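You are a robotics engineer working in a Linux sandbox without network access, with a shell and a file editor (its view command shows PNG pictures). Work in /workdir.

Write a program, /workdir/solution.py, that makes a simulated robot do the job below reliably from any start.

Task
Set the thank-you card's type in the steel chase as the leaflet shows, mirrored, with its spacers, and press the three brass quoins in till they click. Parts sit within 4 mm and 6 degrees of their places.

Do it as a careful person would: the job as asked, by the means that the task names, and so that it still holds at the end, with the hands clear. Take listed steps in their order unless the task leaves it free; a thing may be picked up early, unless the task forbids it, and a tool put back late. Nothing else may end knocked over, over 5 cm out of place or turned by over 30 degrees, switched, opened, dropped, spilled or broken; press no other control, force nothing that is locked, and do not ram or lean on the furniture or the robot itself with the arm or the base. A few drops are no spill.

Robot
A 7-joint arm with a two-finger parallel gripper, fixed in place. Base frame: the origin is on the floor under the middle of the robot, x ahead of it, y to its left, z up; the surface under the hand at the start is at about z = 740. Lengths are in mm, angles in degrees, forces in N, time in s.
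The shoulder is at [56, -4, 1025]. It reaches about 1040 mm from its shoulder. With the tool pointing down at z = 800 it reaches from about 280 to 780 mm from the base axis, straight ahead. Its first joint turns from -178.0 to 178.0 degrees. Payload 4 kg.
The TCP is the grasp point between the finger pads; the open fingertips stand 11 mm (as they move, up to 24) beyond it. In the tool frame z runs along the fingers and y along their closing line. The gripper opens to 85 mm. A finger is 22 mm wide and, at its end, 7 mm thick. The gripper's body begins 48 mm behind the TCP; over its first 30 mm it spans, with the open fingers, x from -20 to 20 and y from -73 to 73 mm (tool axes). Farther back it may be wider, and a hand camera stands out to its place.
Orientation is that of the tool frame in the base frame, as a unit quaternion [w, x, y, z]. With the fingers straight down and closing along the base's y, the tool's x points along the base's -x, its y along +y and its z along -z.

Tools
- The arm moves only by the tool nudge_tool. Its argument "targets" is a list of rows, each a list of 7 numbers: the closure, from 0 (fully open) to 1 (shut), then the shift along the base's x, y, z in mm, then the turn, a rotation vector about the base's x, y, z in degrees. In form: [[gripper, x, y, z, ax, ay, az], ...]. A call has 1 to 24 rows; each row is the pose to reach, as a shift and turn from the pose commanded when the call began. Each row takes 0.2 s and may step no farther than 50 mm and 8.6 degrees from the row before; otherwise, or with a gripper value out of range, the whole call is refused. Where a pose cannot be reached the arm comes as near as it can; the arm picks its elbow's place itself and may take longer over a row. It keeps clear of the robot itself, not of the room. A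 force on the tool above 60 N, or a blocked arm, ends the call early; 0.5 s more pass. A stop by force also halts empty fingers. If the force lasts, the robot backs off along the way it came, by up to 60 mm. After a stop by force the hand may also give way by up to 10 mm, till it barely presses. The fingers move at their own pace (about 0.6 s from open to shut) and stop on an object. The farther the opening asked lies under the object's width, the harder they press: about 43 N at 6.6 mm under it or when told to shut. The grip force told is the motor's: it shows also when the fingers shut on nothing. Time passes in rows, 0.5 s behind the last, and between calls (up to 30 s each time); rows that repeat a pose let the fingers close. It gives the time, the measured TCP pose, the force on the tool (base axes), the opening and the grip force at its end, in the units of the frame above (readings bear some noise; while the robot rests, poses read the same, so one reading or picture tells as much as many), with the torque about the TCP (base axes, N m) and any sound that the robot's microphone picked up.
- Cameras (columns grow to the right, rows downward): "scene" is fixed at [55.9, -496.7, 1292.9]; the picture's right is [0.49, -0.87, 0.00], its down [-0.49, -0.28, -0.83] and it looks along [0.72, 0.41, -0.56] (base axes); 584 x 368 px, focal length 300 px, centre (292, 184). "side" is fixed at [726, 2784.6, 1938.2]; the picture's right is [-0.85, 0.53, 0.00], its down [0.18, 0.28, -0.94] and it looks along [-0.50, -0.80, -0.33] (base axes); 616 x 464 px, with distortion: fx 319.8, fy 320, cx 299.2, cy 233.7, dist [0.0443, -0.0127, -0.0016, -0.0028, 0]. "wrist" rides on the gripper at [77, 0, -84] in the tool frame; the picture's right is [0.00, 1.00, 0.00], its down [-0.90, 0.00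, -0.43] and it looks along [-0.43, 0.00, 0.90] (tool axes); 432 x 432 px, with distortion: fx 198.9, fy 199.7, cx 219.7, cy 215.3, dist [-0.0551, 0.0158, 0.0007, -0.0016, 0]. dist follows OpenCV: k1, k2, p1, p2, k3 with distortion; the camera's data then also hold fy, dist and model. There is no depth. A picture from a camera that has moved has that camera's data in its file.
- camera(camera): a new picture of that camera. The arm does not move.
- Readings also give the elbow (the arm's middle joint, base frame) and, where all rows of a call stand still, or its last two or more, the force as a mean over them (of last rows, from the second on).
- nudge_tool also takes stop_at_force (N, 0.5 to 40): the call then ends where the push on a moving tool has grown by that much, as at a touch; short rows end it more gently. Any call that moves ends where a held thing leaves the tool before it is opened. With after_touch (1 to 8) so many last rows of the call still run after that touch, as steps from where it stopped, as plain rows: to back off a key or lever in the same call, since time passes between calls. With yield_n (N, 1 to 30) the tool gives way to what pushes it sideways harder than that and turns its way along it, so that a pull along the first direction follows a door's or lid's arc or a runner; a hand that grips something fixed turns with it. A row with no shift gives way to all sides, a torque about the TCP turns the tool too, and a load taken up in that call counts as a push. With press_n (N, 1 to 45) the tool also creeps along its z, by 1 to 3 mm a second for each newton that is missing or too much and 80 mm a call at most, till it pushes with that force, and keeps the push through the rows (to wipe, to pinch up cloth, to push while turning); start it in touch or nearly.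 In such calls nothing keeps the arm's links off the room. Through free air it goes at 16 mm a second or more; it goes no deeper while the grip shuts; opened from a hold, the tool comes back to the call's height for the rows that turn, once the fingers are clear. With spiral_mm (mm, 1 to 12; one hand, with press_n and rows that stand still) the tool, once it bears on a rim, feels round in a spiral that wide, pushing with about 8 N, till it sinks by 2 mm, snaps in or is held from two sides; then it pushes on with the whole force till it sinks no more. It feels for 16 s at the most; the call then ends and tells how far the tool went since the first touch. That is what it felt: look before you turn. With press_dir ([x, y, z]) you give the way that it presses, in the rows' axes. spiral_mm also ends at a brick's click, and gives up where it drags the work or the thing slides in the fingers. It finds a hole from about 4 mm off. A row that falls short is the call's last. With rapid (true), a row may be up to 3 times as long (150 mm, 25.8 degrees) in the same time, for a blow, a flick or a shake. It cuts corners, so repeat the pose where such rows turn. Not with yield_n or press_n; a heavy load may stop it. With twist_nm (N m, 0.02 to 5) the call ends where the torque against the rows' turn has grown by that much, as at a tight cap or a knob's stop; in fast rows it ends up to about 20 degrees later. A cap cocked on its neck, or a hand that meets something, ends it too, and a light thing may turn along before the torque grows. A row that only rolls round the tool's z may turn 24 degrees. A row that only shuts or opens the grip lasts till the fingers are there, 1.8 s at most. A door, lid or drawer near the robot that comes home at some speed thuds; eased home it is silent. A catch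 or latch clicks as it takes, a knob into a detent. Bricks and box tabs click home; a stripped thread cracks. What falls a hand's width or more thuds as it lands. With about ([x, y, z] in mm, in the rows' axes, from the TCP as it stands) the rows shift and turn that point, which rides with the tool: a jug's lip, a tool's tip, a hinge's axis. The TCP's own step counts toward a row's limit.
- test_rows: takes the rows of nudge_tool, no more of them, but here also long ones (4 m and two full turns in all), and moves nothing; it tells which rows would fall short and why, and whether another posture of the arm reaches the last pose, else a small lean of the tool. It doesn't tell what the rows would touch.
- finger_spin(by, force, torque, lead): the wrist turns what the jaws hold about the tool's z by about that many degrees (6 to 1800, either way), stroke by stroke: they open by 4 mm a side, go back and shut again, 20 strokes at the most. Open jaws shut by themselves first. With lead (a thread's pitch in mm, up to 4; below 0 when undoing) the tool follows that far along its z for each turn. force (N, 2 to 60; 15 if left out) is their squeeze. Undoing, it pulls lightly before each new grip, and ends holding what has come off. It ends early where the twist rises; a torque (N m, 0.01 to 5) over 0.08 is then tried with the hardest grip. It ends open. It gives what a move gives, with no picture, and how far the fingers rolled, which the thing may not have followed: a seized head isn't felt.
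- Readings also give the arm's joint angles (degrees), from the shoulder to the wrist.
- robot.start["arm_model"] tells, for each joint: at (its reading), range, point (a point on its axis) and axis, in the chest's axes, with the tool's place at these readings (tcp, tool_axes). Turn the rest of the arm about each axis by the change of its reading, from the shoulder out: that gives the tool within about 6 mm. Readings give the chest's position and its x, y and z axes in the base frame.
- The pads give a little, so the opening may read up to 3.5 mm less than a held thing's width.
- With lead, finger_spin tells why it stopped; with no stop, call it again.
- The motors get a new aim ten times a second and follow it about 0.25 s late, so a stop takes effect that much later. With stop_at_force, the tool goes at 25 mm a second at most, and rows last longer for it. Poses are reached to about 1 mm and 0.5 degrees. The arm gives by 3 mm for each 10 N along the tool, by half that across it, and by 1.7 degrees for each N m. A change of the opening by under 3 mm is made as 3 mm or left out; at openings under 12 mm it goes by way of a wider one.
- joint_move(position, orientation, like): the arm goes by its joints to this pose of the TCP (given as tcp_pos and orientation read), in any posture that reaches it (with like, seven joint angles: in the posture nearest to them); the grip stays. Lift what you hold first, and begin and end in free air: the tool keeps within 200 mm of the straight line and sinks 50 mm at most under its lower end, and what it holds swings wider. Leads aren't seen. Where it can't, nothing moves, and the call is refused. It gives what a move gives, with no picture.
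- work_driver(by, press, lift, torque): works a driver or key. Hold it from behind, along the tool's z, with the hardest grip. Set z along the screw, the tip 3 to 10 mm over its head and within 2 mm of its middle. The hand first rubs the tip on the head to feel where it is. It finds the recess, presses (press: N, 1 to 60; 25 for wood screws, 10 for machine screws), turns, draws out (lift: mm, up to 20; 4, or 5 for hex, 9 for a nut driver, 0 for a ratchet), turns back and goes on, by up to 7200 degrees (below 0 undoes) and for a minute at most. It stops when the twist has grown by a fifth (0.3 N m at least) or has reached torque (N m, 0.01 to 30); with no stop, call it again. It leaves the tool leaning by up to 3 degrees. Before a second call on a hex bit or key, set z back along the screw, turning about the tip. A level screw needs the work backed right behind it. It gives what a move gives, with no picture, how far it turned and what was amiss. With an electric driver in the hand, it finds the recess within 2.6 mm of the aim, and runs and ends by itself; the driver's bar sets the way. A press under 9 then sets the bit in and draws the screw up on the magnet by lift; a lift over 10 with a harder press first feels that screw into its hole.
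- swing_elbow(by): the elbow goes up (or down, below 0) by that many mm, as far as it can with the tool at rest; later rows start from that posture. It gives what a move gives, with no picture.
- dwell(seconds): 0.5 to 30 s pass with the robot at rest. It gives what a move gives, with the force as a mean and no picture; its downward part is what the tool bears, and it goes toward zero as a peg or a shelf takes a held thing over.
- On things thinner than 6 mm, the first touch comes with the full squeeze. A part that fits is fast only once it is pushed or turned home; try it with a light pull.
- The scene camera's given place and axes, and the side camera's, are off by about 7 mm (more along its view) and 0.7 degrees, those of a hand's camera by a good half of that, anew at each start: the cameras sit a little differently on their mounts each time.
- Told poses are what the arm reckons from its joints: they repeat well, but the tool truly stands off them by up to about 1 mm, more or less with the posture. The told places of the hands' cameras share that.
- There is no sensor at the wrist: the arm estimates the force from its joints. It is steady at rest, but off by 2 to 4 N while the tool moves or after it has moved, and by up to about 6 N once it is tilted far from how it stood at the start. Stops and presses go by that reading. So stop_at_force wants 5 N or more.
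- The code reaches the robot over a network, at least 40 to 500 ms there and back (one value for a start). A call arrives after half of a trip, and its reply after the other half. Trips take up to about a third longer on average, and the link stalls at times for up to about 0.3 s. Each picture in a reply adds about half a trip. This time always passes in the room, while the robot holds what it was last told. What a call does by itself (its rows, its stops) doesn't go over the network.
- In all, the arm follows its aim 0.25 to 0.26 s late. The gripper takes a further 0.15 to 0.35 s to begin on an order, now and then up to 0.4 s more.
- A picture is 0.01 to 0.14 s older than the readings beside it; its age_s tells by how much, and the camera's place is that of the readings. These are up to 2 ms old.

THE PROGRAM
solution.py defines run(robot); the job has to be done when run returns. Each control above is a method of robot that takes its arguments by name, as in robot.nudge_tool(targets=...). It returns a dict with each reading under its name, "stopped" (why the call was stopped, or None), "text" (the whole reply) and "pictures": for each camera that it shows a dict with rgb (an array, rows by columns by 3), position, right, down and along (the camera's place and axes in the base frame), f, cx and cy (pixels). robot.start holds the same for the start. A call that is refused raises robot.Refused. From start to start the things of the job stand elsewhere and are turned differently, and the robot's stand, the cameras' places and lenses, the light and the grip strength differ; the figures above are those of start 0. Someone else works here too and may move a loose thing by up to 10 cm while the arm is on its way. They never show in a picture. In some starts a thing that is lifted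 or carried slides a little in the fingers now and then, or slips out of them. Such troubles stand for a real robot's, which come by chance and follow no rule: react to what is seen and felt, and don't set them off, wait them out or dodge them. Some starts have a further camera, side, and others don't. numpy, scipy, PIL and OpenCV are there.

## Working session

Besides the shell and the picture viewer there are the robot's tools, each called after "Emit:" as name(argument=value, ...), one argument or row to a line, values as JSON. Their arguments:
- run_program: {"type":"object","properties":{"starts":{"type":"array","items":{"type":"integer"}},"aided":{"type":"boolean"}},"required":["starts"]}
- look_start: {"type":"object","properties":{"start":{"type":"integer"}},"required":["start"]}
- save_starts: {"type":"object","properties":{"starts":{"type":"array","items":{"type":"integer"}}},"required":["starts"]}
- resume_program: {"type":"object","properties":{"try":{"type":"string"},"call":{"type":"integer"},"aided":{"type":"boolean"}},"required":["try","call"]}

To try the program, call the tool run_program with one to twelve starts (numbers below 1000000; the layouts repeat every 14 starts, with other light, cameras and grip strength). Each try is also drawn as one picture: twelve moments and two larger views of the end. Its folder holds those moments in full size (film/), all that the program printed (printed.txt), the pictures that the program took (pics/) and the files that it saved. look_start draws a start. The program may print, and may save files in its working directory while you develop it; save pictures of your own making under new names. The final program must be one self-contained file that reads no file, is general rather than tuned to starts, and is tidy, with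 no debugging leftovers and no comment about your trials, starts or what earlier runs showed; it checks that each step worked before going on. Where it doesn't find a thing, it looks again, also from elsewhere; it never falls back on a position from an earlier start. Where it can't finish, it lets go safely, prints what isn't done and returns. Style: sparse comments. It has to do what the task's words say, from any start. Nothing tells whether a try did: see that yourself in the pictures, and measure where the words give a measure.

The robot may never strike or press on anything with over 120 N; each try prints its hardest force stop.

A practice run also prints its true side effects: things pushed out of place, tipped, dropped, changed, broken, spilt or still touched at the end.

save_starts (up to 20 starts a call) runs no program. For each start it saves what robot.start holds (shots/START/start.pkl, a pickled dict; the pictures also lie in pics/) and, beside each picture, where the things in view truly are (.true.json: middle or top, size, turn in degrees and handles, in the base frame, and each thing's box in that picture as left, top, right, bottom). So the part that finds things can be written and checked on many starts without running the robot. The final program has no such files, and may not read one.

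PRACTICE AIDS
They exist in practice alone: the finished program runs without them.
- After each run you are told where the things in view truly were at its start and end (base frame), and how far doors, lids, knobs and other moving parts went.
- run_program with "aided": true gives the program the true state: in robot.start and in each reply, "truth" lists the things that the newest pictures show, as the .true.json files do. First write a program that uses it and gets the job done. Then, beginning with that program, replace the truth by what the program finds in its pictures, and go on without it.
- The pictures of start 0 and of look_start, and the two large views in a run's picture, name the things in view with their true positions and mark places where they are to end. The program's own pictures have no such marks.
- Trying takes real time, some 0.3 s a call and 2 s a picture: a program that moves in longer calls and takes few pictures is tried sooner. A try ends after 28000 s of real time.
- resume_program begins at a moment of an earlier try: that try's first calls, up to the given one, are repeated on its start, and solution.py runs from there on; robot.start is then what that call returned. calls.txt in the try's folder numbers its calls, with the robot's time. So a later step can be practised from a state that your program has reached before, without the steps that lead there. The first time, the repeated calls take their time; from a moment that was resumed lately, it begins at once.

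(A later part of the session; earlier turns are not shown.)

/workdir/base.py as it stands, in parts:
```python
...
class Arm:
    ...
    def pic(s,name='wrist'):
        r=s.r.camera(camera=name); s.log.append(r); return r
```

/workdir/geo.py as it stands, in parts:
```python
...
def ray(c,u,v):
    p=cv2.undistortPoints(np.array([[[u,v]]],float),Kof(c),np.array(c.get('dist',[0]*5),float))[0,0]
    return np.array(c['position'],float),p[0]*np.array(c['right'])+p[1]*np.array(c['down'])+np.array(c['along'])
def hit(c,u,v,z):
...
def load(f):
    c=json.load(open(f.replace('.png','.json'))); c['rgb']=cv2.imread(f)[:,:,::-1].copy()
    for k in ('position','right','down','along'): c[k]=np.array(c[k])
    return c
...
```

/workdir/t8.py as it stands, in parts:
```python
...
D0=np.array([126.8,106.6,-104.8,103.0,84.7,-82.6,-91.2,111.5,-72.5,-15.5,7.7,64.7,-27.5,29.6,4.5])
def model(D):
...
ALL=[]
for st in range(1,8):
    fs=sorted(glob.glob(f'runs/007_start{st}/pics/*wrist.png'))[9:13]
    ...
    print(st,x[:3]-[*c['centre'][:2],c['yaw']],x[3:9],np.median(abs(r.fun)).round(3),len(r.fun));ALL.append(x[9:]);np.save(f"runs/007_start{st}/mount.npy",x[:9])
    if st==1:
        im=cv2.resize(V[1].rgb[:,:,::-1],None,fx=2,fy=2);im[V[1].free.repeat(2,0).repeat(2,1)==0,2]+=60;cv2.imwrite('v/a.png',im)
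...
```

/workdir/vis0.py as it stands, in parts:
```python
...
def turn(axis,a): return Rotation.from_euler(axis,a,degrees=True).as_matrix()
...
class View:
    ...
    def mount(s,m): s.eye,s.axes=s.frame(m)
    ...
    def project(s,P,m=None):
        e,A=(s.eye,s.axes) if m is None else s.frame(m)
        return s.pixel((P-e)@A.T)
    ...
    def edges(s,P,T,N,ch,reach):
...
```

View /workdir/v/a.png

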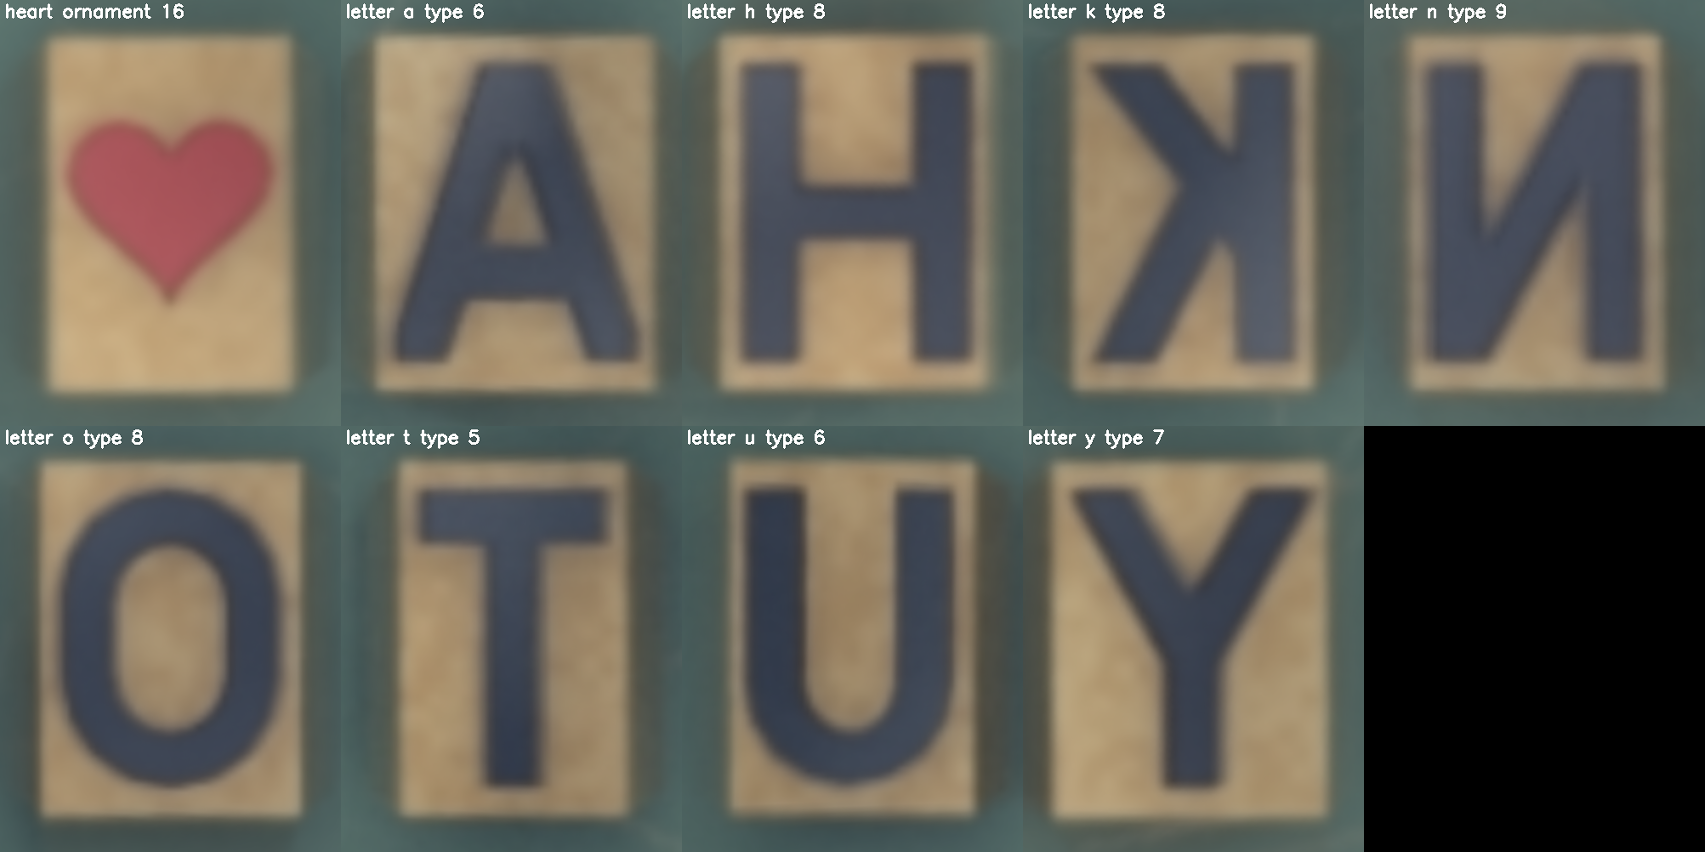

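```bash
cd /workdir; cat > t10.py <<'E'
import pickle,cv2,numpy as np
G=pickle.load(open('glyphs.pkl','rb'))
for k,im in sorted(G.items()):
    g=im[...,1] if 'heart' in k else im[...,0]
    y=(im[...,1]-im[...,2])
    lo=np.percentile(y[80:420,90:310],15);hi=np.percentile(y[80:420,90:310],85)
    m=(y<(lo+hi)/2).astype(np.uint8);m[:55]=0;m[-55:]=0
    w={'a':33,'h':32,'k':28,'n':30,'o':31,'t':27,'u':29,'y':32,'r':29}[k[7]]
    m[:,:int(200-w*5+10)]=0;m[:,int(200+w*5-10):]=0
    cs,_=cv2.findContours(m,cv2.RETR_CCOMP,cv2.CHAIN_APPROX_NONE)
    print(k,[[(round(p[0]/10-20,1),round(25-p[1]/10,1)) for p in cv2.approxPolyDP(c,6,True)[:,0].tolist()] for c in cs if len(c)>100])
E
python3 t10.py; cat >> t8.py <<'E'
E
python3 - <<'E'
s=open('/workdir/t8.py').read()
s=s.replace("    if st==1:","""    M=model(D0)
    for v in V:
        oo=[o for o in obs if o[0] is v]
        f=lambda y:np.concatenate([((v.project(M[i,:3]@turn('z',y[2]).T+[y[0],y[1],y[3]])-q)*n).sum(1) for _,i,q,n in oo])
        rr=least_squares(f,[*x[:3],740],loss='cauchy',f_scale=.4);print('    ',rr.x-[*x[:3],740],np.median(abs(rr.fun)).round(2),v.pic['age_s'],v.pic['f'],v.pic['dist'])
    if st==1:""").replace('range(1,8)','(2,5,6)')
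exec(s)
E
```

```text
heart ornament [[(8.0, 10.6), (4.4, 10.8), (-0.4, 8.6), (-4.2, 10.5), (-6.9, 10.7), (-9.9, 9.3), (-11.7, 6.8), (-12.1, 3.9), (-10.4, 0.2), (-0.4, -9.5), (7.4, -3.1), (11.8, 2.3), (12.0, 6.7)]]
letter a type [[(3.8, 17.3), (-2.5, 17.5), (-4.3, 15.9), (-13.6, -13.0), (-13.8, -15.9), (-13.0, -17.1), (-8.2, -16.9), (-5.4, -11.1), (-1.4, -10.1), (5.8, -10.6), (9.6, -17.1), (13.0, -17.3), (14.6, -16.2), (14.6, -13.3), (5.4, 15.3)], [(0.5, 4.4), (3.3, -1.5), (2.2, -3.4), (-0.5, -3.4), (-2.3, -2.3), (-1.2, 2.5)]]
letter h type [[(13.2, 17.5), (9.0, 17.8), (7.4, 16.8), (6.9, 5.2), (4.6, 3.4), (-5.2, 4.0), (-6.4, 16.7), (-8.0, 17.6), (-12.7, 16.8), (-13.2, -10.4), (-12.5, -17.1), (-7.9, -17.6), (-6.7, -16.9), (-5.9, -4.8), (-3.2, -3.3), (6.4, -3.9), (7.6, -16.6), (11.5, -17.6), (13.9, -16.5), (14.2, 16.0)]]
letter k type [[(-10.4, 17.2), (-10.7, 15.2), (-3.4, 5.5), (-2.3, 2.3), (-10.9, -16.9), (-9.4, -17.6), (-4.6, -17.0), (2.1, -5.1), (3.4, -4.4), (4.9, -6.9), (5.7, -16.7), (7.0, -17.5), (10.7, -17.3), (11.8, -15.4), (11.5, 16.3), (10.1, 17.4), (5.9, 17.0), (4.6, 9.8), (3.7, 8.8), (-4.0, 17.0)]]
letter n type [[(11.6, 17.1), (7.3, 17.6), (4.9, 16.4), (-4.5, 0.5), (-5.8, 1.7), (-6.5, 16.2), (-7.4, 17.2), (-10.2, 17.5), (-12.3, 16.5), (-12.5, -15.2), (-11.7, -16.8), (-7.4, -17.2), (-5.2, -16.2), (4.3, -0.6), (5.4, -1.2), (6.4, -16.0), (8.7, -17.2), (12.1, -16.5), (12.5, 9.7)]]
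letter o type [[(-0.7, 17.7), (-6.5, 16.0), (-11.3, 11.0), (-13.0, 5.0), (-13.1, -4.0), (-11.6, -9.9), (-8.6, -14.0), (-4.6, -16.5), (1.0, -17.3), (7.1, -15.2), (11.1, -10.9), (13.0, -4.8), (13.1, 3.1), (12.2, 8.7), (9.7, 13.3), (4.7, 16.8)], [(-0.1, 10.9), (4.7, 8.6), (6.4, 4.0), (5.7, -6.6), (3.4, -9.5), (0.6, -10.6), (-3.9, -9.2), (-5.6, -7.1), (-6.5, -3.5), (-5.8, 7.0), (-3.7, 9.7)]]
letter t type [[(9.8, 17.9), (-8.9, 17.8), (-11.0, 16.2), (-10.6, 11.7), (-5.0, 10.8), (-3.6, 9.5), (-3.4, -14.6), (-1.9, -17.4), (2.5, -17.5), (3.7, -15.9), (4.0, 8.9), (5.3, 10.7), (11.1, 11.8), (11.6, 15.9)]]
letter u type [[(-11.8, 17.4), (-12.8, 13.8), (-12.8, -2.9), (-11.5, -10.5), (-8.7, -14.3), (-4.9, -16.6), (0.1, -17.4), (4.7, -16.2), (8.6, -13.4), (11.2, -8.7), (11.9, -3.9), (11.6, 16.5), (10.6, 17.5), (7.8, 17.7), (5.3, 16.5), (4.8, -6.0), (2.7, -9.6), (-0.6, -10.6), (-3.1, -9.7), (-5.5, -5.8), (-6.0, 16.8), (-7.3, 17.7)]]
letter y type [[(-12.7, 17.5), (-13.6, 16.7), (-13.3, 14.9), (-4.0, -2.1), (-3.3, -16.3), (-1.4, -17.5), (2.3, -17.2), (3.4, -15.6), (3.8, -2.5), (13.7, 16.8), (11.9, 17.8), (7.1, 17.3), (1.3, 8.3), (-0.3, 7.5), (-7.3, 17.3)]]
2 [-0.53  0.69  0.17] [-2.42 -1.38 -5.39  0.26 -0.09  0.36] 0.158 2111
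     [ 0.1   0.11 -0.01  0.04] 0.11 0.066 198.9 [-0.0551, 0.0158, 0.0007, -0.0016, 0]
     [-0.06 -0.12  0.01  0.06] 0.13 0.085 198.9 [-0.0551, 0.0158, 0.0007, -0.0016, 0]
     [ 0.15 -0.04 -0.   -0.15] 0.11 0.081 198.9 [-0.0551, 0.0158, 0.0007, -0.0016, 0]
     [-0.12  0.04 -0.03  0.02] 0.19 0.064 198.9 [-0.0551, 0.0158, 0.0007, -0.0016, 0]
5 [-0.22  0.8  -0.24] [-0.78 -7.27 -6.86  0.46  0.2   0.45] 0.171 2051
     [ 0.09  0.04  0.1  -0.42] 0.13 0.075 198.9 [-0.0551, 0.0158, 0.0007, -0.0016, 0]
     [-0.06 -0.05  0.01 -0.03] 0.13 0.082 198.9 [-0.0551, 0.0158, 0.0007, -0.0016, 0]
     [ 0.13 -0.06 -0.05  0.32] 0.12 0.086 198.9 [-0.0551, 0.0158, 0.0007, -0.0016, 0]
     [-0.08 -0.01 -0.09  0.27] 0.16 0.092 198.9 [-0.0551, 0.0158, 0.0007, -0.0016, 0]
6 [-0.36 -0.39 -0.09] [ 2.16 -2.03  1.53  0.1   0.21  0.19] 0.242 1944
     [ 0.25  0.07  0.03 -0.08] 0.15 0.104 198.9 [-0.0551, 0.0158, 0.0007, -0.0016, 0]
     [-0.24 -0.13 -0.09 -0.02] 0.15 0.092 198.9 [-0.0551, 0.0158, 0.0007, -0.0016, 0]
     [ 0.45 -0.28 -0.08  0.68] 0.11 0.091 198.9 [-0.0551, 0.0158, 0.0007, -0.0016, 0]
     [-0.3   0.69 -0.05  0.48] 0.13 0.093 198.9 [-0.0551, 0.0158, 0.0007, -0.0016, 0]
['ox', 'oy', 'L', 'R', 'T', 'B', 'nb', 'nr', 'a0', 'a1', 'b0', 'b1', 'c0', 'c1', 'zf']
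[[ 126.8  106.6 -104.8  103.    84.7  -82.6  -91.2  111.5  -72.5  -15.5    7.7   64.7  -27.5   29.6    4.5]
 [ 126.8  106.6 -104.8  103.    84.7  -82.6  -91.2  111.5  -72.5  -15.5    7.7   64.7  -27.5   29.6    4.5]
 [ 126.8  106.6 -104.8  103.    84.7  -82.6  -91.2  111.5  -72.5  -15.5    7.7   64.7  -27.5   29.6    4.5]]
[ 126.8  106.6 -104.8  103.    84.7  -82.6  -91.2  111.5  -72.5  -15.5    7.7   64.7  -27.5   29.6    4.5]
```

```bash
cd /workdir; mkdir -p src; cat > src/a_model.py <<'E'
"""Sets the thank-you card's type in the chase and locks it with the three quoins.

Lengths are in mm, angles in degrees. A part's frame has its origin under its middle and z up.
The chase's frame has x to the right and y up as in the leaflet's view from above.
"""
from dataclasses import dataclass
from functools import lru_cache

import cv2
import numpy as np
from scipy.optimize import least_squares
from scipy.spatial.transform import Rotation

UP = np.array([0.0, 0.0, 1.0])


def turn(axis, degrees):
    return Rotation.from_euler(axis, degrees, degrees=True).as_matrix()


def wrap(angle, period=360):
    return (angle + period / 2) % period - period / 2


def along(heading):
    return np.array([np.cos(np.radians(heading)), np.sin(np.radians(heading)), 0.0])


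def frame(origin=(0, 0, 0), rotation=None):
    m = np.eye(4)
    m[:3, 3] = origin
    if rotation is not None:
        m[:3, :3] = rotation
    return m


def flat(x, y, z, yaw):
    return frame((x, y, z), turn("z", yaw))


def apply(m, points):
    return np.asarray(points, float) @ m[:3, :3].T + m[:3, 3]


def inverse(m):
    return np.linalg.inv(m)


def yaw_of(m):
    return np.degrees(np.arctan2(m[1, 0], m[0, 0]))


def grid(xs, ys, zs):
    return np.stack(np.meshgrid(xs, ys, zs, indexing="ij"), -1).reshape(-1, 3).astype(float)


# ---------------------------------------------------------------- the parts and the form

def arc(x, y, radius, start, end):
    return [(x + radius * np.cos(a), y + radius * np.sin(a)) for a in np.radians(np.linspace(start, end, 7))]


def mirrored(half):
    return half + [(-x, y) for x, y in half[::-1]]


def turned(half):
    return half + [(-x, -y) for x, y in half]


@dataclass(frozen=True, eq=False)
class Kind:
    name: str
    family: str
    size: tuple
    period: int = 180   # the part looks the same after this turn
    marks: tuple = ()   # outline of the glyph or knob, then of its hole
    mark_height: float = 0.0

    @property
    def height(self):
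        return max(self.size[2], self.mark_height)


def type_block(name, width, period, *marks):
    return Kind(name, "type", (width, 42.0, 22.0), period, marks, 22.8)


TYPE = {kind.name: kind for kind in (
    type_block("T", 27, 360, mirrored([(3.5, -17.5), (3.5, 11), (11.3, 11), (11.3, 17.5)])),
    type_block("H", 32, 180, turned([(6.6, -3.2), (6.6, -17.5), (13.6, -17.5), (13.6, 17.5), (6.6, 17.5), (6.6, 3.2)])),
    type_block("A", 33, 360, mirrored([(5.9, -10.2), (8.1, -17.5), (14.7, -17.5), (4, 17.5)]),
               [(3.7, -3.7), (0, 8), (-3.7, -3.7)]),
    type_block("N", 30, 180, turned([(6, 3.2), (6, -17.5), (12.8, -17.5), (12.8, 17.5), (5.4, 17.5)])),
    type_block("K", 28, 360, [(5, -17.5), (12, -17.5), (12, 17.5), (5, 17.5), (5, 6.5), (-3.5, 17.5), (-12, 17.5),
                              (-1.3, 3.3), (-11.8, -17.5), (-4.2, -17.5), (3.4, -3.2), (5, -5.3)]),
    type_block("Y", 32, 360, mirrored([(3.5, -17.5), (3.5, -2.7), (14.4, 17.5), (7, 17.5), (0.1, 5.3)])),
    type_block("O", 31, 180, turned(arc(0, 4.4, 13.1, 0, 180)), turned(arc(0, 4.4, 6.4, 0, 180))),
    type_block("U", 29, 360, arc(0, -5.1, 12.4, 180, 360) + [(12.4, 17.5), (5.4, 17.5)]
               + arc(0, -5.2, 5.4, 360, 180) + [(-5.4, 17.5), (-12.4, 17.5)]),
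    type_block("heart", 29, 360, mirrored([(0.1, -10.3), (7.7, -3), (11.6, 2), (12, 6), (10, 9.4), (6.5, 10.9),
                                           (3, 10), (0.1, 7.4)])),
)}
WIDE_DARK = Kind("wide dark spacer", "spacer", (166.0, 25.0, 15.0))
NARROW_DARK = Kind("narrow dark spacer", "spacer", (166.0, 17.0, 15.0))
WIDE_PALE = Kind("wide pale spacer", "spacer", (151.0, 34.0, 15.0))
NARROW_PALE = Kind("narrow pale spacer", "spacer", (151.0, 17.0, 15.0))
KNOB = (28.0, 12.0)
QUOIN = Kind("quoin", "quoin", (56.0, 22.0, 15.0), 180,
             (turned([(KNOB[0] / 2, -KNOB[1] / 2), (KNOB[0] / 2, KNOB[1] / 2)]),), 23.0)
SPACERS = (WIDE_DARK, NARROW_DARK, WIDE_PALE, NARROW_PALE)

FLOOR, RIM = 4.0, 19.0
OUTER = (126.8, 106.6)
LEFT, RIGHT, TOP, BOTTOM = -104.8, 103.0, 84.7, -82.6
NOTCH_DEPTH, NOTCH_HALF = 8.6, 28.5
FOOT_NOTCHES, SIDE_NOTCH = (-44.0, 36.2), 1.05
POCKET = ([(LEFT, TOP), (LEFT, BOTTOM)]
          + [(x + s * NOTCH_HALF, BOTTOM - d * NOTCH_DEPTH) for x in FOOT_NOTCHES
             for s, d in ((-1, 0), (-1, 1), (1, 1), (1, 0))]
          + [(RIGHT, BOTTOM)]
          + [(RIGHT + d * NOTCH_DEPTH, SIDE_NOTCH + s * NOTCH_HALF) for s, d in ((-1, 0), (-1, 1), (1, 1), (1, 0))]
          + [(RIGHT, TOP)])


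@dataclass(eq=False)
class Slot:
    kind: Kind
    x: float
    y: float
    yaw: float = 0.0
    beside_type: bool = False   # a finger has to fit between this spacer and the taller type

    @property
    def pose(self):
        return flat(self.x, self.y, FLOOR, self.yaw)


def line_of_type(names, y):
    """A line is given as it prints, and is set from right to left."""
    slots, x = [], -79.5
    for name in names[::-1]:
        width = TYPE[name].size[0] + 0.2
        slots.append(Slot(TYPE[name], x + width / 2, y))
        x += width
    return slots


FORM = ([Slot(WIDE_DARK, -92.1, 1.05, 90), Slot(WIDE_PALE, -4.0, 67.5)]
        + line_of_type("THANK", 29.3)
        + [Slot(NARROW_PALE, -4.0, -0.4, beside_type=True)]
        + line_of_type(["heart", "Y", "O", "U", "heart"], -30.1)
        + [Slot(NARROW_PALE, -4.0, -59.8, beside_type=True), Slot(NARROW_DARK, 80.3, 1.05, 90, beside_type=True)]
        + [Slot(QUOIN, x, -79.9) for x in FOOT_NOTCHES] + [Slot(QUOIN, 100.3, SIDE_NOTCH, 90)])


@dataclass(eq=False)
class Part:
    kind: Kind
    pose: np.ndarray
    score: float = 0.0
    distance: float = 0.0   # from the camera that saw it

    @property
    def at(self):
        return self.pose[:3, 3]

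    def gap_to(self, points):
        """Horizontal distance of points from the part's outline, below 0 inside."""
        q = np.abs(apply(inverse(self.pose), points)[..., :2]) - np.array(self.kind.size[:2]) / 2
        return np.linalg.norm(np.maximum(q, 0), axis=-1) + np.minimum(q.max(-1), 0)


E
cat > src/b_vision.py <<'E'
# ---------------------------------------------------------------- seeing

CAMERA_AT = np.array([76.8, 0.0, -85.3])
CAMERA_AXES = np.array([[0, 1, 0], [-0.902, 0, -0.431], [-0.431, 0, 0.902]])


def fingertip(opening):
    """How far the fingertips stand beyond the TCP."""
    return float(np.interp(opening, [0, 17, 30, 42, 53, 64, 75, 85], [23.7, 23.9, 23.2, 22.1, 20.3, 17.9, 14.7, 10.8]))


class View:
    """A wrist picture as colour ratios against the green mat, which shadow and glare hardly change."""

    def __init__(self, picture, opening, mount):
        self.picture = picture
        r, g, b = cv2.split(cv2.GaussianBlur(picture["rgb"].astype(np.float32), (0, 0), 0.6))
        total = r + g + b + 30
        red, yellow = (r - g) / total, (g - b) / total
        mat = (red < -0.035) & (yellow > -0.005) & (yellow < 0.08) & (total > 200)
        red0, yellow0 = (np.median(red[mat]), np.median(yellow[mat])) if mat.sum() > 2000 else (-0.075, 0.025)
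        red, yellow = red - np.float32(red0), yellow - np.float32(yellow0)
        self.channel = {"red": red, "yellow": yellow, "warm": red + yellow / 2, "blue": -yellow,
                        "light": 0.3 * total / np.median(total[:250])}
        self.remount(mount)
        self.clear = self.not_hidden_by_hand(opening, mount)

    def not_hidden_by_hand(self, opening, mount):
        clear = np.ones(self.picture["rgb"].shape[:2], np.uint8)
        y, z = opening / 2, fingertip(opening)
        finger = 11, [(y, z), (y + 7, z), (y + 14, z - 12), (y, z - 38), (y + 14, z - 38)]
        links = 16, [(y - 1, z - 36), (y + 25, z - 36), (y + 60, z - 55), (5, -55), (90, -55)]
        for half, outline in (finger, links):
            for side in (-1, 1):
                corners = np.array([(x, side * v, w) for x in (-half, half) for v, w in outline])
                pixels = self.pixel((corners - CAMERA_AT) @ CAMERA_AXES.T - mount[:3])
                cv2.fillConvexPoly(clear, cv2.convexHull(np.int32(pixels.round())), 0)
        clear[int(0.8 * len(clear)):] = 0
        margin = 9 if mount.any() else 17
        clear = cv2.erode(clear, np.ones((margin, margin), np.uint8))
        clear[:3], clear[:, :3], clear[:, -3:] = 0, 0, 0
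        return clear

    def placement(self, mount):
        p = self.picture
        axes = np.array([p["right"], p["down"], p["along"]])
        return p["position"] + mount[:3] @ axes, Rotation.from_rotvec(mount[3:], degrees=True).as_matrix() @ axes

    def remount(self, mount):
        self.eye, self.axes = self.placement(mount)

    def pixel(self, local):
        p = self.picture
        depth = np.maximum(local[..., 2], 1)
        x, y = np.clip(local[..., 0] / depth, -2, 2), np.clip(local[..., 1] / depth, -2, 2)
        k1, k2, p1, p2, k3 = p.get("dist", np.zeros(5))
        r2 = x * x + y * y
        radial = 1 + r2 * (k1 + r2 * (k2 + r2 * k3))
        u = x * radial + 2 * p1 * x * y + p2 * (r2 + 2 * x * x)
        v = y * radial + 2 * p2 * x * y + p1 * (r2 + 2 * y * y)
        return np.stack([p["f"] * u + p["cx"], p.get("fy", p["f"]) * v + p["cy"]], -1)

    def project(self, points, mount=None):
        eye, axes = (self.eye, self.axes) if mount is None else self.placement(mount)
        return self.pixel((points - eye) @ axes.T)

    def read(self, name, pixels):
        uv = pixels.astype(np.float32).reshape(len(pixels), -1, 2)
        image, how = (self.clear, cv2.INTER_NEAREST) if name == "clear" else (self.channel[name], cv2.INTER_LINEAR)
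        return cv2.remap(image, uv[..., 0], uv[..., 1], how).reshape(pixels.shape[:-1])

    def sees(self, points):
        return self.read("clear", self.project(points)) > 0

    def pixel_size(self, point):
        return np.linalg.norm(point - self.eye) / self.picture["f"]

    def plan(self, xs, ys, z):
        """Pixels of a level grid (rows along y), and which of them are in sight."""
        points = grid(xs, ys, [z]).reshape(len(xs), len(ys), 3).transpose(1, 0, 2)
        pixels = self.project(points)
        steep = np.linalg.norm(points[..., :2] - self.eye[:2], axis=-1) < 1.6 * (self.eye[2] - z)
        return pixels, (self.read("clear", pixels) > 0) & steep

    def match(self, edges, pose, name, reach):
        """Looks across each edge point for the steepest fall of a channel."""
        points = apply(pose, edges[:, :3])
        at = self.project(points)
        tangent = self.project(points + edges[:, 3:6] @ pose[:3, :3].T) - at
        tangent /= np.linalg.norm(tangent, axis=1, keepdims=True) + 1e-9
        normal = tangent[:, ::-1] * [1, -1]
        normal *= np.sign(((self.project(points + edges[:, 6:9] @ pose[:3, :3].T) - at) * normal).sum(1))[:, None]
        steps = np.arange(-reach - 1.5, reach + 1.6, 0.5)
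        line = at[:, None] + steps[:, None] * normal[:, None]
        profile = sum(self.read(name, line + k * tangent[:, None]) for k in (-1, 0, 1)) / 3
        fall = (profile[:, :-4] + profile[:, 1:-3] - profile[:, 3:-1] - profile[:, 4:]) / 2
        steps = steps[2:-2]
        best = 1 + np.argmax(fall[:, 1:-1] * (1 - 0.3 * (steps[1:-1] / reach) ** 2), 1)
        a, b, c = (fall[np.arange(len(at)), best + k] for k in (-1, 0, 1))
        offset = steps[best] + 0.5 * np.clip((a - c) / np.minimum(2 * (a - 2 * b + c), -1e-9), -1, 1)
        seen = self.read("clear", at) > 0
        return Match(self, edges[:, :3], at + offset[:, None] * normal, normal, offset, seen, seen & (b > 0.014))


@dataclass
class Match:
    view: View
    points: np.ndarray
    pixels: np.ndarray
    normals: np.ndarray
    offsets: np.ndarray
    seen: np.ndarray
    found: np.ndarray

    def errors(self, pose, mount=None):
        k = self.found
        return ((self.view.project(apply(pose, self.points[k]), mount) - self.pixels[k]) * self.normals[k]).sum(1)

    def hits(self, tolerance=1.2):
        return self.found & (np.abs(self.offsets) < tolerance)


def edge_points(a, b, normal, step):
    """Rows of point, tangent and the direction in which the channel falls."""
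    length = np.linalg.norm(b - a)
    tangent = (b - a) / length
    margin = min(2.0, length / 2)
    spots = np.linspace(margin, length - margin, max(1, int(round((length - 2 * margin) / step)) + 1))
    return np.hstack([a + spots[:, None] * tangent, np.tile([*tangent, *normal], (len(spots), 1))])


def polygon_edges(outline, z, step, outward=True):
    corners = np.array([(x, y, z) for x, y in outline], float)
    sign = np.sign(cv2.contourArea(np.float32(corners[:, :2]), True)) * (1 if outward else -1)
    return np.vstack([edge_points(a, b, sign * np.cross(b - a, UP) / np.linalg.norm(b - a), step)
                      for a, b in zip(corners, np.roll(corners, -1, 0)) if np.linalg.norm(b - a) > 2.5])


def silhouette(size, eye):
    half = np.array(size) / 2
    eye = eye - half * UP
    rows = []
    for k, i, j in ((0, 1, 2), (1, 2, 0), (2, 0, 1)):
        for si, sj in ((-1, -1), (-1, 1), (1, -1), (1, 1)):
            faces_i, faces_j = si * eye[i] > half[i], sj * eye[j] > half[j]
            if faces_i != faces_j:
                ei, ej, ek = np.eye(3)[[i, j, k]]
                middle = half * (UP + si * ei + sj * ej)
                normal = si * ei if faces_i else sj * ej
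                rows.append(edge_points(middle - half * ek, middle + half * ek, normal, 2.5 if half[k] < 40 else 6))
    return np.vstack(rows)


@lru_cache(None)
def mark_edges(kind):
    return np.vstack([polygon_edges(m, kind.mark_height, 2.5, i == 0) for i, m in enumerate(kind.marks)])


def mark_channel(kind):
    return "red" if kind.name == "heart" else "blue"


def fit(match_all, pose_of, start, reaches, prior):
    """Alternates between finding edges and moving the model onto them."""
    values = np.array(start, float)
    for reach in reaches:
        matches = match_all(pose_of(values), reach)
        for _ in range(3):
            def errors(v):
                pose = pose_of(v)
                return np.concatenate([m.errors(pose) for m in matches])
            e = errors(values)
            if len(e) < 8:
                return values
            slope = np.stack([(errors(values + d) - e) / 0.05 for d in 0.05 * np.eye(len(values))], 1)
            weighted = slope.T / (1 + (3 * e / reach) ** 2)
            values -= np.linalg.solve(weighted @ slope + np.diag(prior), weighted @ e + prior * (values - start))
    return values


def match_part(view, kind, pose, reach, outline=True):
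    matches = []
    if outline or not kind.marks:
        matches.append(view.match(silhouette(kind.size, apply(inverse(pose), view.eye)), pose, "warm", reach))
    if kind.marks:
        matches.append(view.match(mark_edges(kind), pose, mark_channel(kind), reach))
    return matches


def fit_flat(view, kind, pose, reaches=(3, 2, 1.5), outline=True):
    def pose_of(v):
        return pose @ flat(v[0], v[1], 0, v[2])
    return pose_of(fit(lambda p, reach: match_part(view, kind, p, reach, outline), pose_of, np.zeros(3), reaches,
                       np.full(3, 0.02)))


def draw(polygons, half, step, yaw=0.0):
    """Polygons as a soft mask on a square grid round the origin (rows along y)."""
    n = 2 * int(half / step) + 1
    image = np.zeros((4 * n, 4 * n), np.float32)
    for i, polygon in enumerate(polygons):
        corners = np.array(polygon) @ turn("z", yaw)[:2, :2].T * 4 / step + 2 * n - 0.5
        cv2.fillPoly(image, [np.int32(corners.round())], float(i == 0))
    return cv2.resize(image, (n, n), interpolation=cv2.INTER_AREA)


def rectangle(length, width):
    return turned([(length / 2, -width / 2), (length / 2, width / 2)])


def mark_likeness(view, kind, pose):
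    mark = cv2.GaussianBlur(draw(kind.marks, 30, 1.0), (0, 0), 0.4 + 0.8 * view.pixel_size(pose[:3, 3]))
    points = grid(np.arange(-30, 31), np.arange(-30, 31), [kind.mark_height])
    keep = (np.abs(points[:, :2]) <= np.array(kind.size[:2]) / 2 - 1).all(1)
    pixels = view.project(apply(pose, points[keep]))
    seen = view.read("clear", pixels) > 0
    if seen.mean() < 0.3:
        return 0.0
    values, wanted = view.read(mark_channel(kind), pixels)[seen], mark.T.ravel()[keep][seen]
    if values.std() < 0.008 or wanted.std() < 0.05:
        return 0.0
    return float(np.corrcoef(values, wanted)[0, 1])


def face_colour(view, kind, pose):
    length, width, height = kind.size
    points = grid(np.linspace(4 - length / 2, length / 2 - 4, 30), np.linspace(4 - width / 2, width / 2 - 4, 4), [height])
    pixels = view.project(apply(pose, points))
    pixels = pixels[view.read("clear", pixels) > 0]
    return (view.read("warm", pixels), view.read("yellow", pixels)) if len(pixels) > 10 else (np.zeros(1), np.zeros(1))


def judge(view, kind, pose, outline=True):
    """From 0 to 1: how well the picture bears out this part at this pose."""
    if kind.marks and not outline:
        return mark_likeness(view, kind, pose)
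    match = match_part(view, kind, pose, 2)[0]
    hits, seen = match.hits(max(1.0, 0.9 / view.pixel_size(pose[:3, 3]))), match.seen
    if seen.mean() < (0.7 if outline else 0.3):
        return 0.0
    support = hits.sum() / seen.sum()
    if kind.marks:
        return mark_likeness(view, kind, pose) * min(1.0, 0.4 + 0.75 * support)
    warm, yellow = face_colour(view, kind, pose)
    if (np.median(yellow) > 0.018) != (kind in (WIDE_PALE, NARROW_PALE)):
        return 0.0
    ends = [seen & (side * match.points[:, 0] > kind.size[0] / 2 - 0.1) for side in (-1, 1)]
    ends = [hits[end].mean() for end in ends if end.sum() > 2]
    return (warm > 0.07).mean() * (0.65 * support + 0.35 * (np.mean(ends) if ends else 0))


@lru_cache(None)
def filters(kind, yaw, step):
    """Zero-mean filters for the outline and the marks of a part."""
    length, width = kind.size[:2]
    half = np.hypot(length, width) / 2 + 5
    face = draw([rectangle(length, width)], half, step, yaw)
    ring = draw([rectangle(length + 9, width + 9)], half, step, yaw) - face
    outline = face / face.sum() - ring / ring.sum()
    if not kind.marks:
        return outline, None
    mark = draw(kind.marks, half, step, yaw)
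    pattern = mark - face * mark.sum() / face.sum()
    return outline, pattern * 0.03 * np.sqrt(1 / face.sum()) / np.linalg.norm(pattern) * 60


def guesses(view, kind, centre, span, yaws, base):
    """The pose within span of centre at which the filters answer most strongly."""
    step = 1.5 if kind.marks else 2.0
    n = len(filters(kind, 0, step)[0]) // 2
    nx, ny = (n + int(s / step) for s in span)
    xs, ys = centre[0] + step * np.arange(-nx, nx + 1), centre[1] + step * np.arange(-ny, ny + 1)
    pixels, seen = view.plan(xs, ys, base + kind.size[2])
    warm = np.clip(view.read("warm", pixels), 0.03, 0.1) * seen
    marks = view.read(mark_channel(kind), view.plan(xs, ys, base + kind.height)[0]) * seen
    best = (-np.inf, None)
    for yaw in yaws:
        outline, pattern = filters(kind, int(yaw) % kind.period, step)
        answer = cv2.matchTemplate(warm, outline, cv2.TM_CCORR)
        if pattern is not None:
            answer += cv2.matchTemplate(marks, pattern, cv2.TM_CCORR)
        _, value, _, (i, j) = cv2.minMaxLoc(answer)
        if value > best[0]:
            best = (value, flat(xs[i + n], ys[j + n], base, yaw))
    return best


def identify(view, spots, base):
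    """The part that best explains a blob, given as the x and y of its cells."""
    (x, y), sides, angle = cv2.minAreaRect(np.float32(spots))
    long, short = max(sides), min(sides)
    angle += 90 * (sides[1] > sides[0])
    middle, span = (spots.min(0) + spots.max(0)) / 2, np.ptp(spots, axis=0) / 2
    trials = []
    if long > 90:
        near = short < 48
        yaws = 2 * round(angle / 2) + np.arange(-4, 5, 2) if near else np.arange(0, 180, 4)
        trials += [(k, guesses(view, k, middle, span, yaws, base)[1]) for k in SPACERS]
    if long < 90 or short > 30 or long > 185:
        small = [(k, *guesses(view, k, middle, np.maximum(span - 8, 6), range(0, k.period, 10), base))
                 for k in (*TYPE.values(), QUOIN)]
        small.sort(key=lambda s: -s[1])
        trials += [(k, pose) for k, _, pose in small[:4]]
    parts = []
    for kind, pose in trials:
        pose = fit_flat(view, kind, pose)
        parts.append(Part(kind, pose, judge(view, kind, pose), np.linalg.norm(view.eye - pose[:3, 3])))
    return max(parts, key=lambda p: p.score)


def find_parts(view, table, allowed):
    """All parts that the view shows; allowed tells for points whether a loose part may lie there."""
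    step = 2.0
    reach = 1.6 * (view.eye[2] - table)
    xs, ys = (np.arange(c - reach, c + reach, step) for c in view.eye[:2])
    pixels, seen = view.plan(xs, ys, table + 15)
    cells = np.stack([*np.meshgrid(xs, ys), np.full(seen.shape, table + 15)], -1)
    mask = np.uint8(seen & ((view.read("warm", pixels) > 0.085) | (view.read("red", pixels) > 0.1)))
    mask = cv2.morphologyEx(mask, cv2.MORPH_OPEN, np.ones((2, 2), np.uint8))
    mask = cv2.morphologyEx(mask, cv2.MORPH_CLOSE, cv2.getStructuringElement(cv2.MORPH_ELLIPSE, (5, 5)))
    mask[mask > 0] = allowed(cells[mask > 0])
    parts = []
    for _ in range(3):
        mask = cv2.morphologyEx(mask, cv2.MORPH_OPEN, cv2.getStructuringElement(cv2.MORPH_ELLIPSE, (5, 5)))
        count, labels = cv2.connectedComponents(mask)
        for label in range(1, count):
            blob = labels == label
            spots = cells[blob]
            part = identify(view, spots[:, :2], table) if 450 < len(spots) * step ** 2 < 16000 else None
            if part is None or part.score < 0.62 or any(p.gap_to(part.at) < 3 for p in parts):
                mask[blob] = 0
                continue
            parts.append(part)
            mask[blob] = part.gap_to(spots) > 6
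    return parts


CHASE_OUTLINE = polygon_edges(rectangle(2 * OUTER[0], 2 * OUTER[1]), RIM, 5, outward=False)
CHASE_POCKET = polygon_edges(POCKET, RIM, 4, outward=False)


def match_chase(view, pose, reach, filled=()):
    """The outline against the mat, and the pocket's rim where its dark wall shows."""
    eye = apply(inverse(pose), view.eye)
    outline = CHASE_OUTLINE * [1, 1, 1, 1, 1, 1, -1, -1, -1]
    bare = ((eye - CHASE_POCKET[:, :3]) * CHASE_POCKET[:, 6:]).sum(1) > 0.12 * eye[2]
    for slot in filled:
        bare &= Part(slot.kind, slot.pose).gap_to(CHASE_POCKET[:, :3]) > 8
    matches = [view.match(outline, pose, "red", reach)]
    if bare.any():
        matches.append(view.match(CHASE_POCKET[bare], pose, "light", reach))
    return matches


def share_found(matches):
    return sum(m.hits().sum() for m in matches) / max(60, sum(m.seen.sum() for m in matches))


def fit_chase(view, pose, filled=(), reaches=(4, 2, 1.5)):
    def pose_of(v):
        return pose @ flat(v[0], v[1], 0, v[2])
    pose = pose_of(fit(lambda p, reach: match_chase(view, p, reach, filled), pose_of, np.zeros(3), reaches,
                       np.full(3, 0.2)))
    return pose, share_found(match_chase(view, pose, 2, filled))


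def is_mat(view, pixels):
    return (view.read("red", pixels) < 0.028) & (view.read("yellow", pixels) > -0.035)


def search_chase(views, table):
    """The pose, but for a half turn, at which a steel frame lies within mat."""
    step = 4.0
    xs, ys = np.arange(120, 1000, step), np.arange(-800, 800, step)
    votes, count = np.zeros((2, len(ys), len(xs)), np.float32), 0
    for view in views:
        pixels, seen = view.plan(xs, ys, table + RIM)
        red, yellow = view.read("red", pixels), view.read("yellow", pixels)
        votes += seen * np.array([(red > 0.028) & (red < 0.1) & (yellow < -0.02), is_mat(view, pixels)])
        count = count + seen
    steel, mat = np.float32(votes / np.maximum(count, 1))
    best = (-np.inf, None)
    for yaw in range(0, 180, 3):
        outer = draw([rectangle(2 * OUTER[0], 2 * OUTER[1])], 190, step, yaw)
        walls = outer - draw([rectangle(2 * OUTER[0] - 36, 2 * OUTER[1] - 36)], 190, step, yaw)
        ring = draw([rectangle(2 * OUTER[0] + 36, 2 * OUTER[1] + 36)], 190, step, yaw) - outer
        answer = (cv2.matchTemplate(steel - mat, walls / walls.sum(), cv2.TM_CCORR)
                  + cv2.matchTemplate(mat - steel, ring / ring.sum(), cv2.TM_CCORR))
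        _, value, _, (i, j) = cv2.minMaxLoc(answer)
        if value > best[0]:
            best = (value, flat(xs[i + len(ring) // 2], ys[j + len(ring) // 2], table, yaw))
    return best[1] if best[0] > 0.8 else None


def calibrate(views, chase, mount, table=None, reaches=(9, 6, 3, 2, 1.5)):
    """Finds how the camera sits on its mount, and the chase, from views of the empty chase."""
    values = np.array([*chase[:3, 3], yaw_of(chase), *mount])
    expected = np.array([0, 0, chase[2, 3] if table is None else table, 0, 0, 0, 0, 0, 0, 0])
    weights = np.array([0, 0, 0.3 if table is None else 100, 0, 0.3, 0.3, 0.3, 2, 2, 2])
    for reach in (*reaches, None):
        for view in views:
            view.remount(values[4:])
        matches = [m for view in views for m in match_chase(view, flat(*values[:4]), reach or 2)]
        if reach:
            def errors(v):
                return np.concatenate([m.errors(flat(*v[:4]), v[4:]) for m in matches])
            def weighted(v, w=1 / np.hypot(1, 3 * errors(values) / reach)):
                return np.concatenate([w * errors(v), weights * (v - expected)])
            values = least_squares(weighted, values, x_scale="jac").x
    return flat(*values[:4]), values[4:], share_found(matches)


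E
cat > tv.py <<'E'
import sys,glob,json,time
exec(open('src/a_model.py').read()+open('src/b_vision.py').read())
from geo import load
np.set_printoptions(precision=2,suppress=True,linewidth=200)
def tname(k): return k.name if k.family=='spacer' else 'heart ornament' if k.name=='heart' else f'letter {k.name.lower()} type'
if __name__=='__main__':
  for st in map(int,sys.argv[1:]):
    t0=time.time()
    V=[View(load(f),85,np.zeros(6)) for f in sorted(glob.glob(f'runs/007_start{st}/pics/*wrist.png'))[1:]]
    T=json.load(open(f'runs/007_start{st}/truth.json'))
    c=search_chase(V[:8],740)
    R=[calibrate(V[8:12],c@flat(0,0,0,a),np.zeros(6)) for a in (0,180)]
    c,m,q=max(R,key=lambda r:r[2]);print(st,'chase',c[:3,3],yaw_of(c).round(2),T[0]['centre'],T[0]['yaw'],m,[r[2].round(2) for r in R],round(time.time()-t0,1))
    c,m,q=calibrate(V[8:12],c,m,740,(2,1.5));np.save(f'runs/007_start{st}/m.npy',m)
    V=[View(v.picture,85,m) for v in V]
    best={};t0=time.time();errs=[]
    for i,v in enumerate(V):
        for p in find_parts(v,740,lambda P:np.ones(len(P),bool)):
            t=min(T,key=lambda t:np.linalg.norm(t['centre'][:2]-p.at[:2]));d=np.linalg.norm(t['centre'][:2]-p.at[:2])
            if p.kind is QUOIN and d>25: best.setdefault(('q',round(p.at[0]/40),round(p.at[1]/40)),[]).append(round(p.score,2));continue
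            a=wrap(yaw_of(p.pose)-t['yaw'],p.kind.period)
            if t['name']!=tname(p.kind) or d>3 or abs(a)>3: print('   BAD',i,p.kind.name,p.at,round(p.score,2),round(p.distance),t['name'],round(d,1),round(a,1))
            else:
                errs.append((d,abs(a),p.score))
                if i<8: best.setdefault((t['name'],*t['centre']),[]).append(round(p.score,2))
    print('   missing',[t['name'] for t in T[1:] if (t['name'],*t['centre']) not in best],'quoins',[(k[1:],np.array(v)) for k,v in best.items() if k[0]=='q'])
    print('   min best',min(max(v) for v in best.values()),'min n',min(len(v) for v in best.values()),np.percentile(errs,[5,50,95],axis=0).T.ravel(),'s/view',round((time.time()-t0)/len(V),2))
E
python3 tv.py 1 2 3 4 5 6 7
```

```text
1 chase [ 623.53 -100.84  740.16] -90.09 [624.0, -101.0, 749.0] -90.0 [ 3.86 -1.72  0.04  0.19  0.02  0.07] [np.float64(0.53), np.float64(0.99)] 0.6
   BAD 1 narrow dark spacer [315.43 532.28 740.  ] 0.81 351 letter h type 362.5 81.3
   BAD 4 narrow pale spacer [ 938.83 -344.59  740.  ] 0.72 412 wide pale spacer 8.8 -0.2
   BAD 6 N [473.06 -79.37 740.  ] 0.82 441 letter n type 5.4 -0.1Traceback (most recent call last):
  File "/workdir/tv.py", line 18, in <module>
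    for p in find_parts(v,740,lambda P:np.ones(len(P),bool)):
             ~~~~~~~~~~^^^^^^^^^^^^^^^^^^^^^^^^^^^^^^^^^^^^^
  File "<string>", line 502, in find_parts
  File "<string>", line 481, in identify
ValueError: max() iterable argument is empty
```

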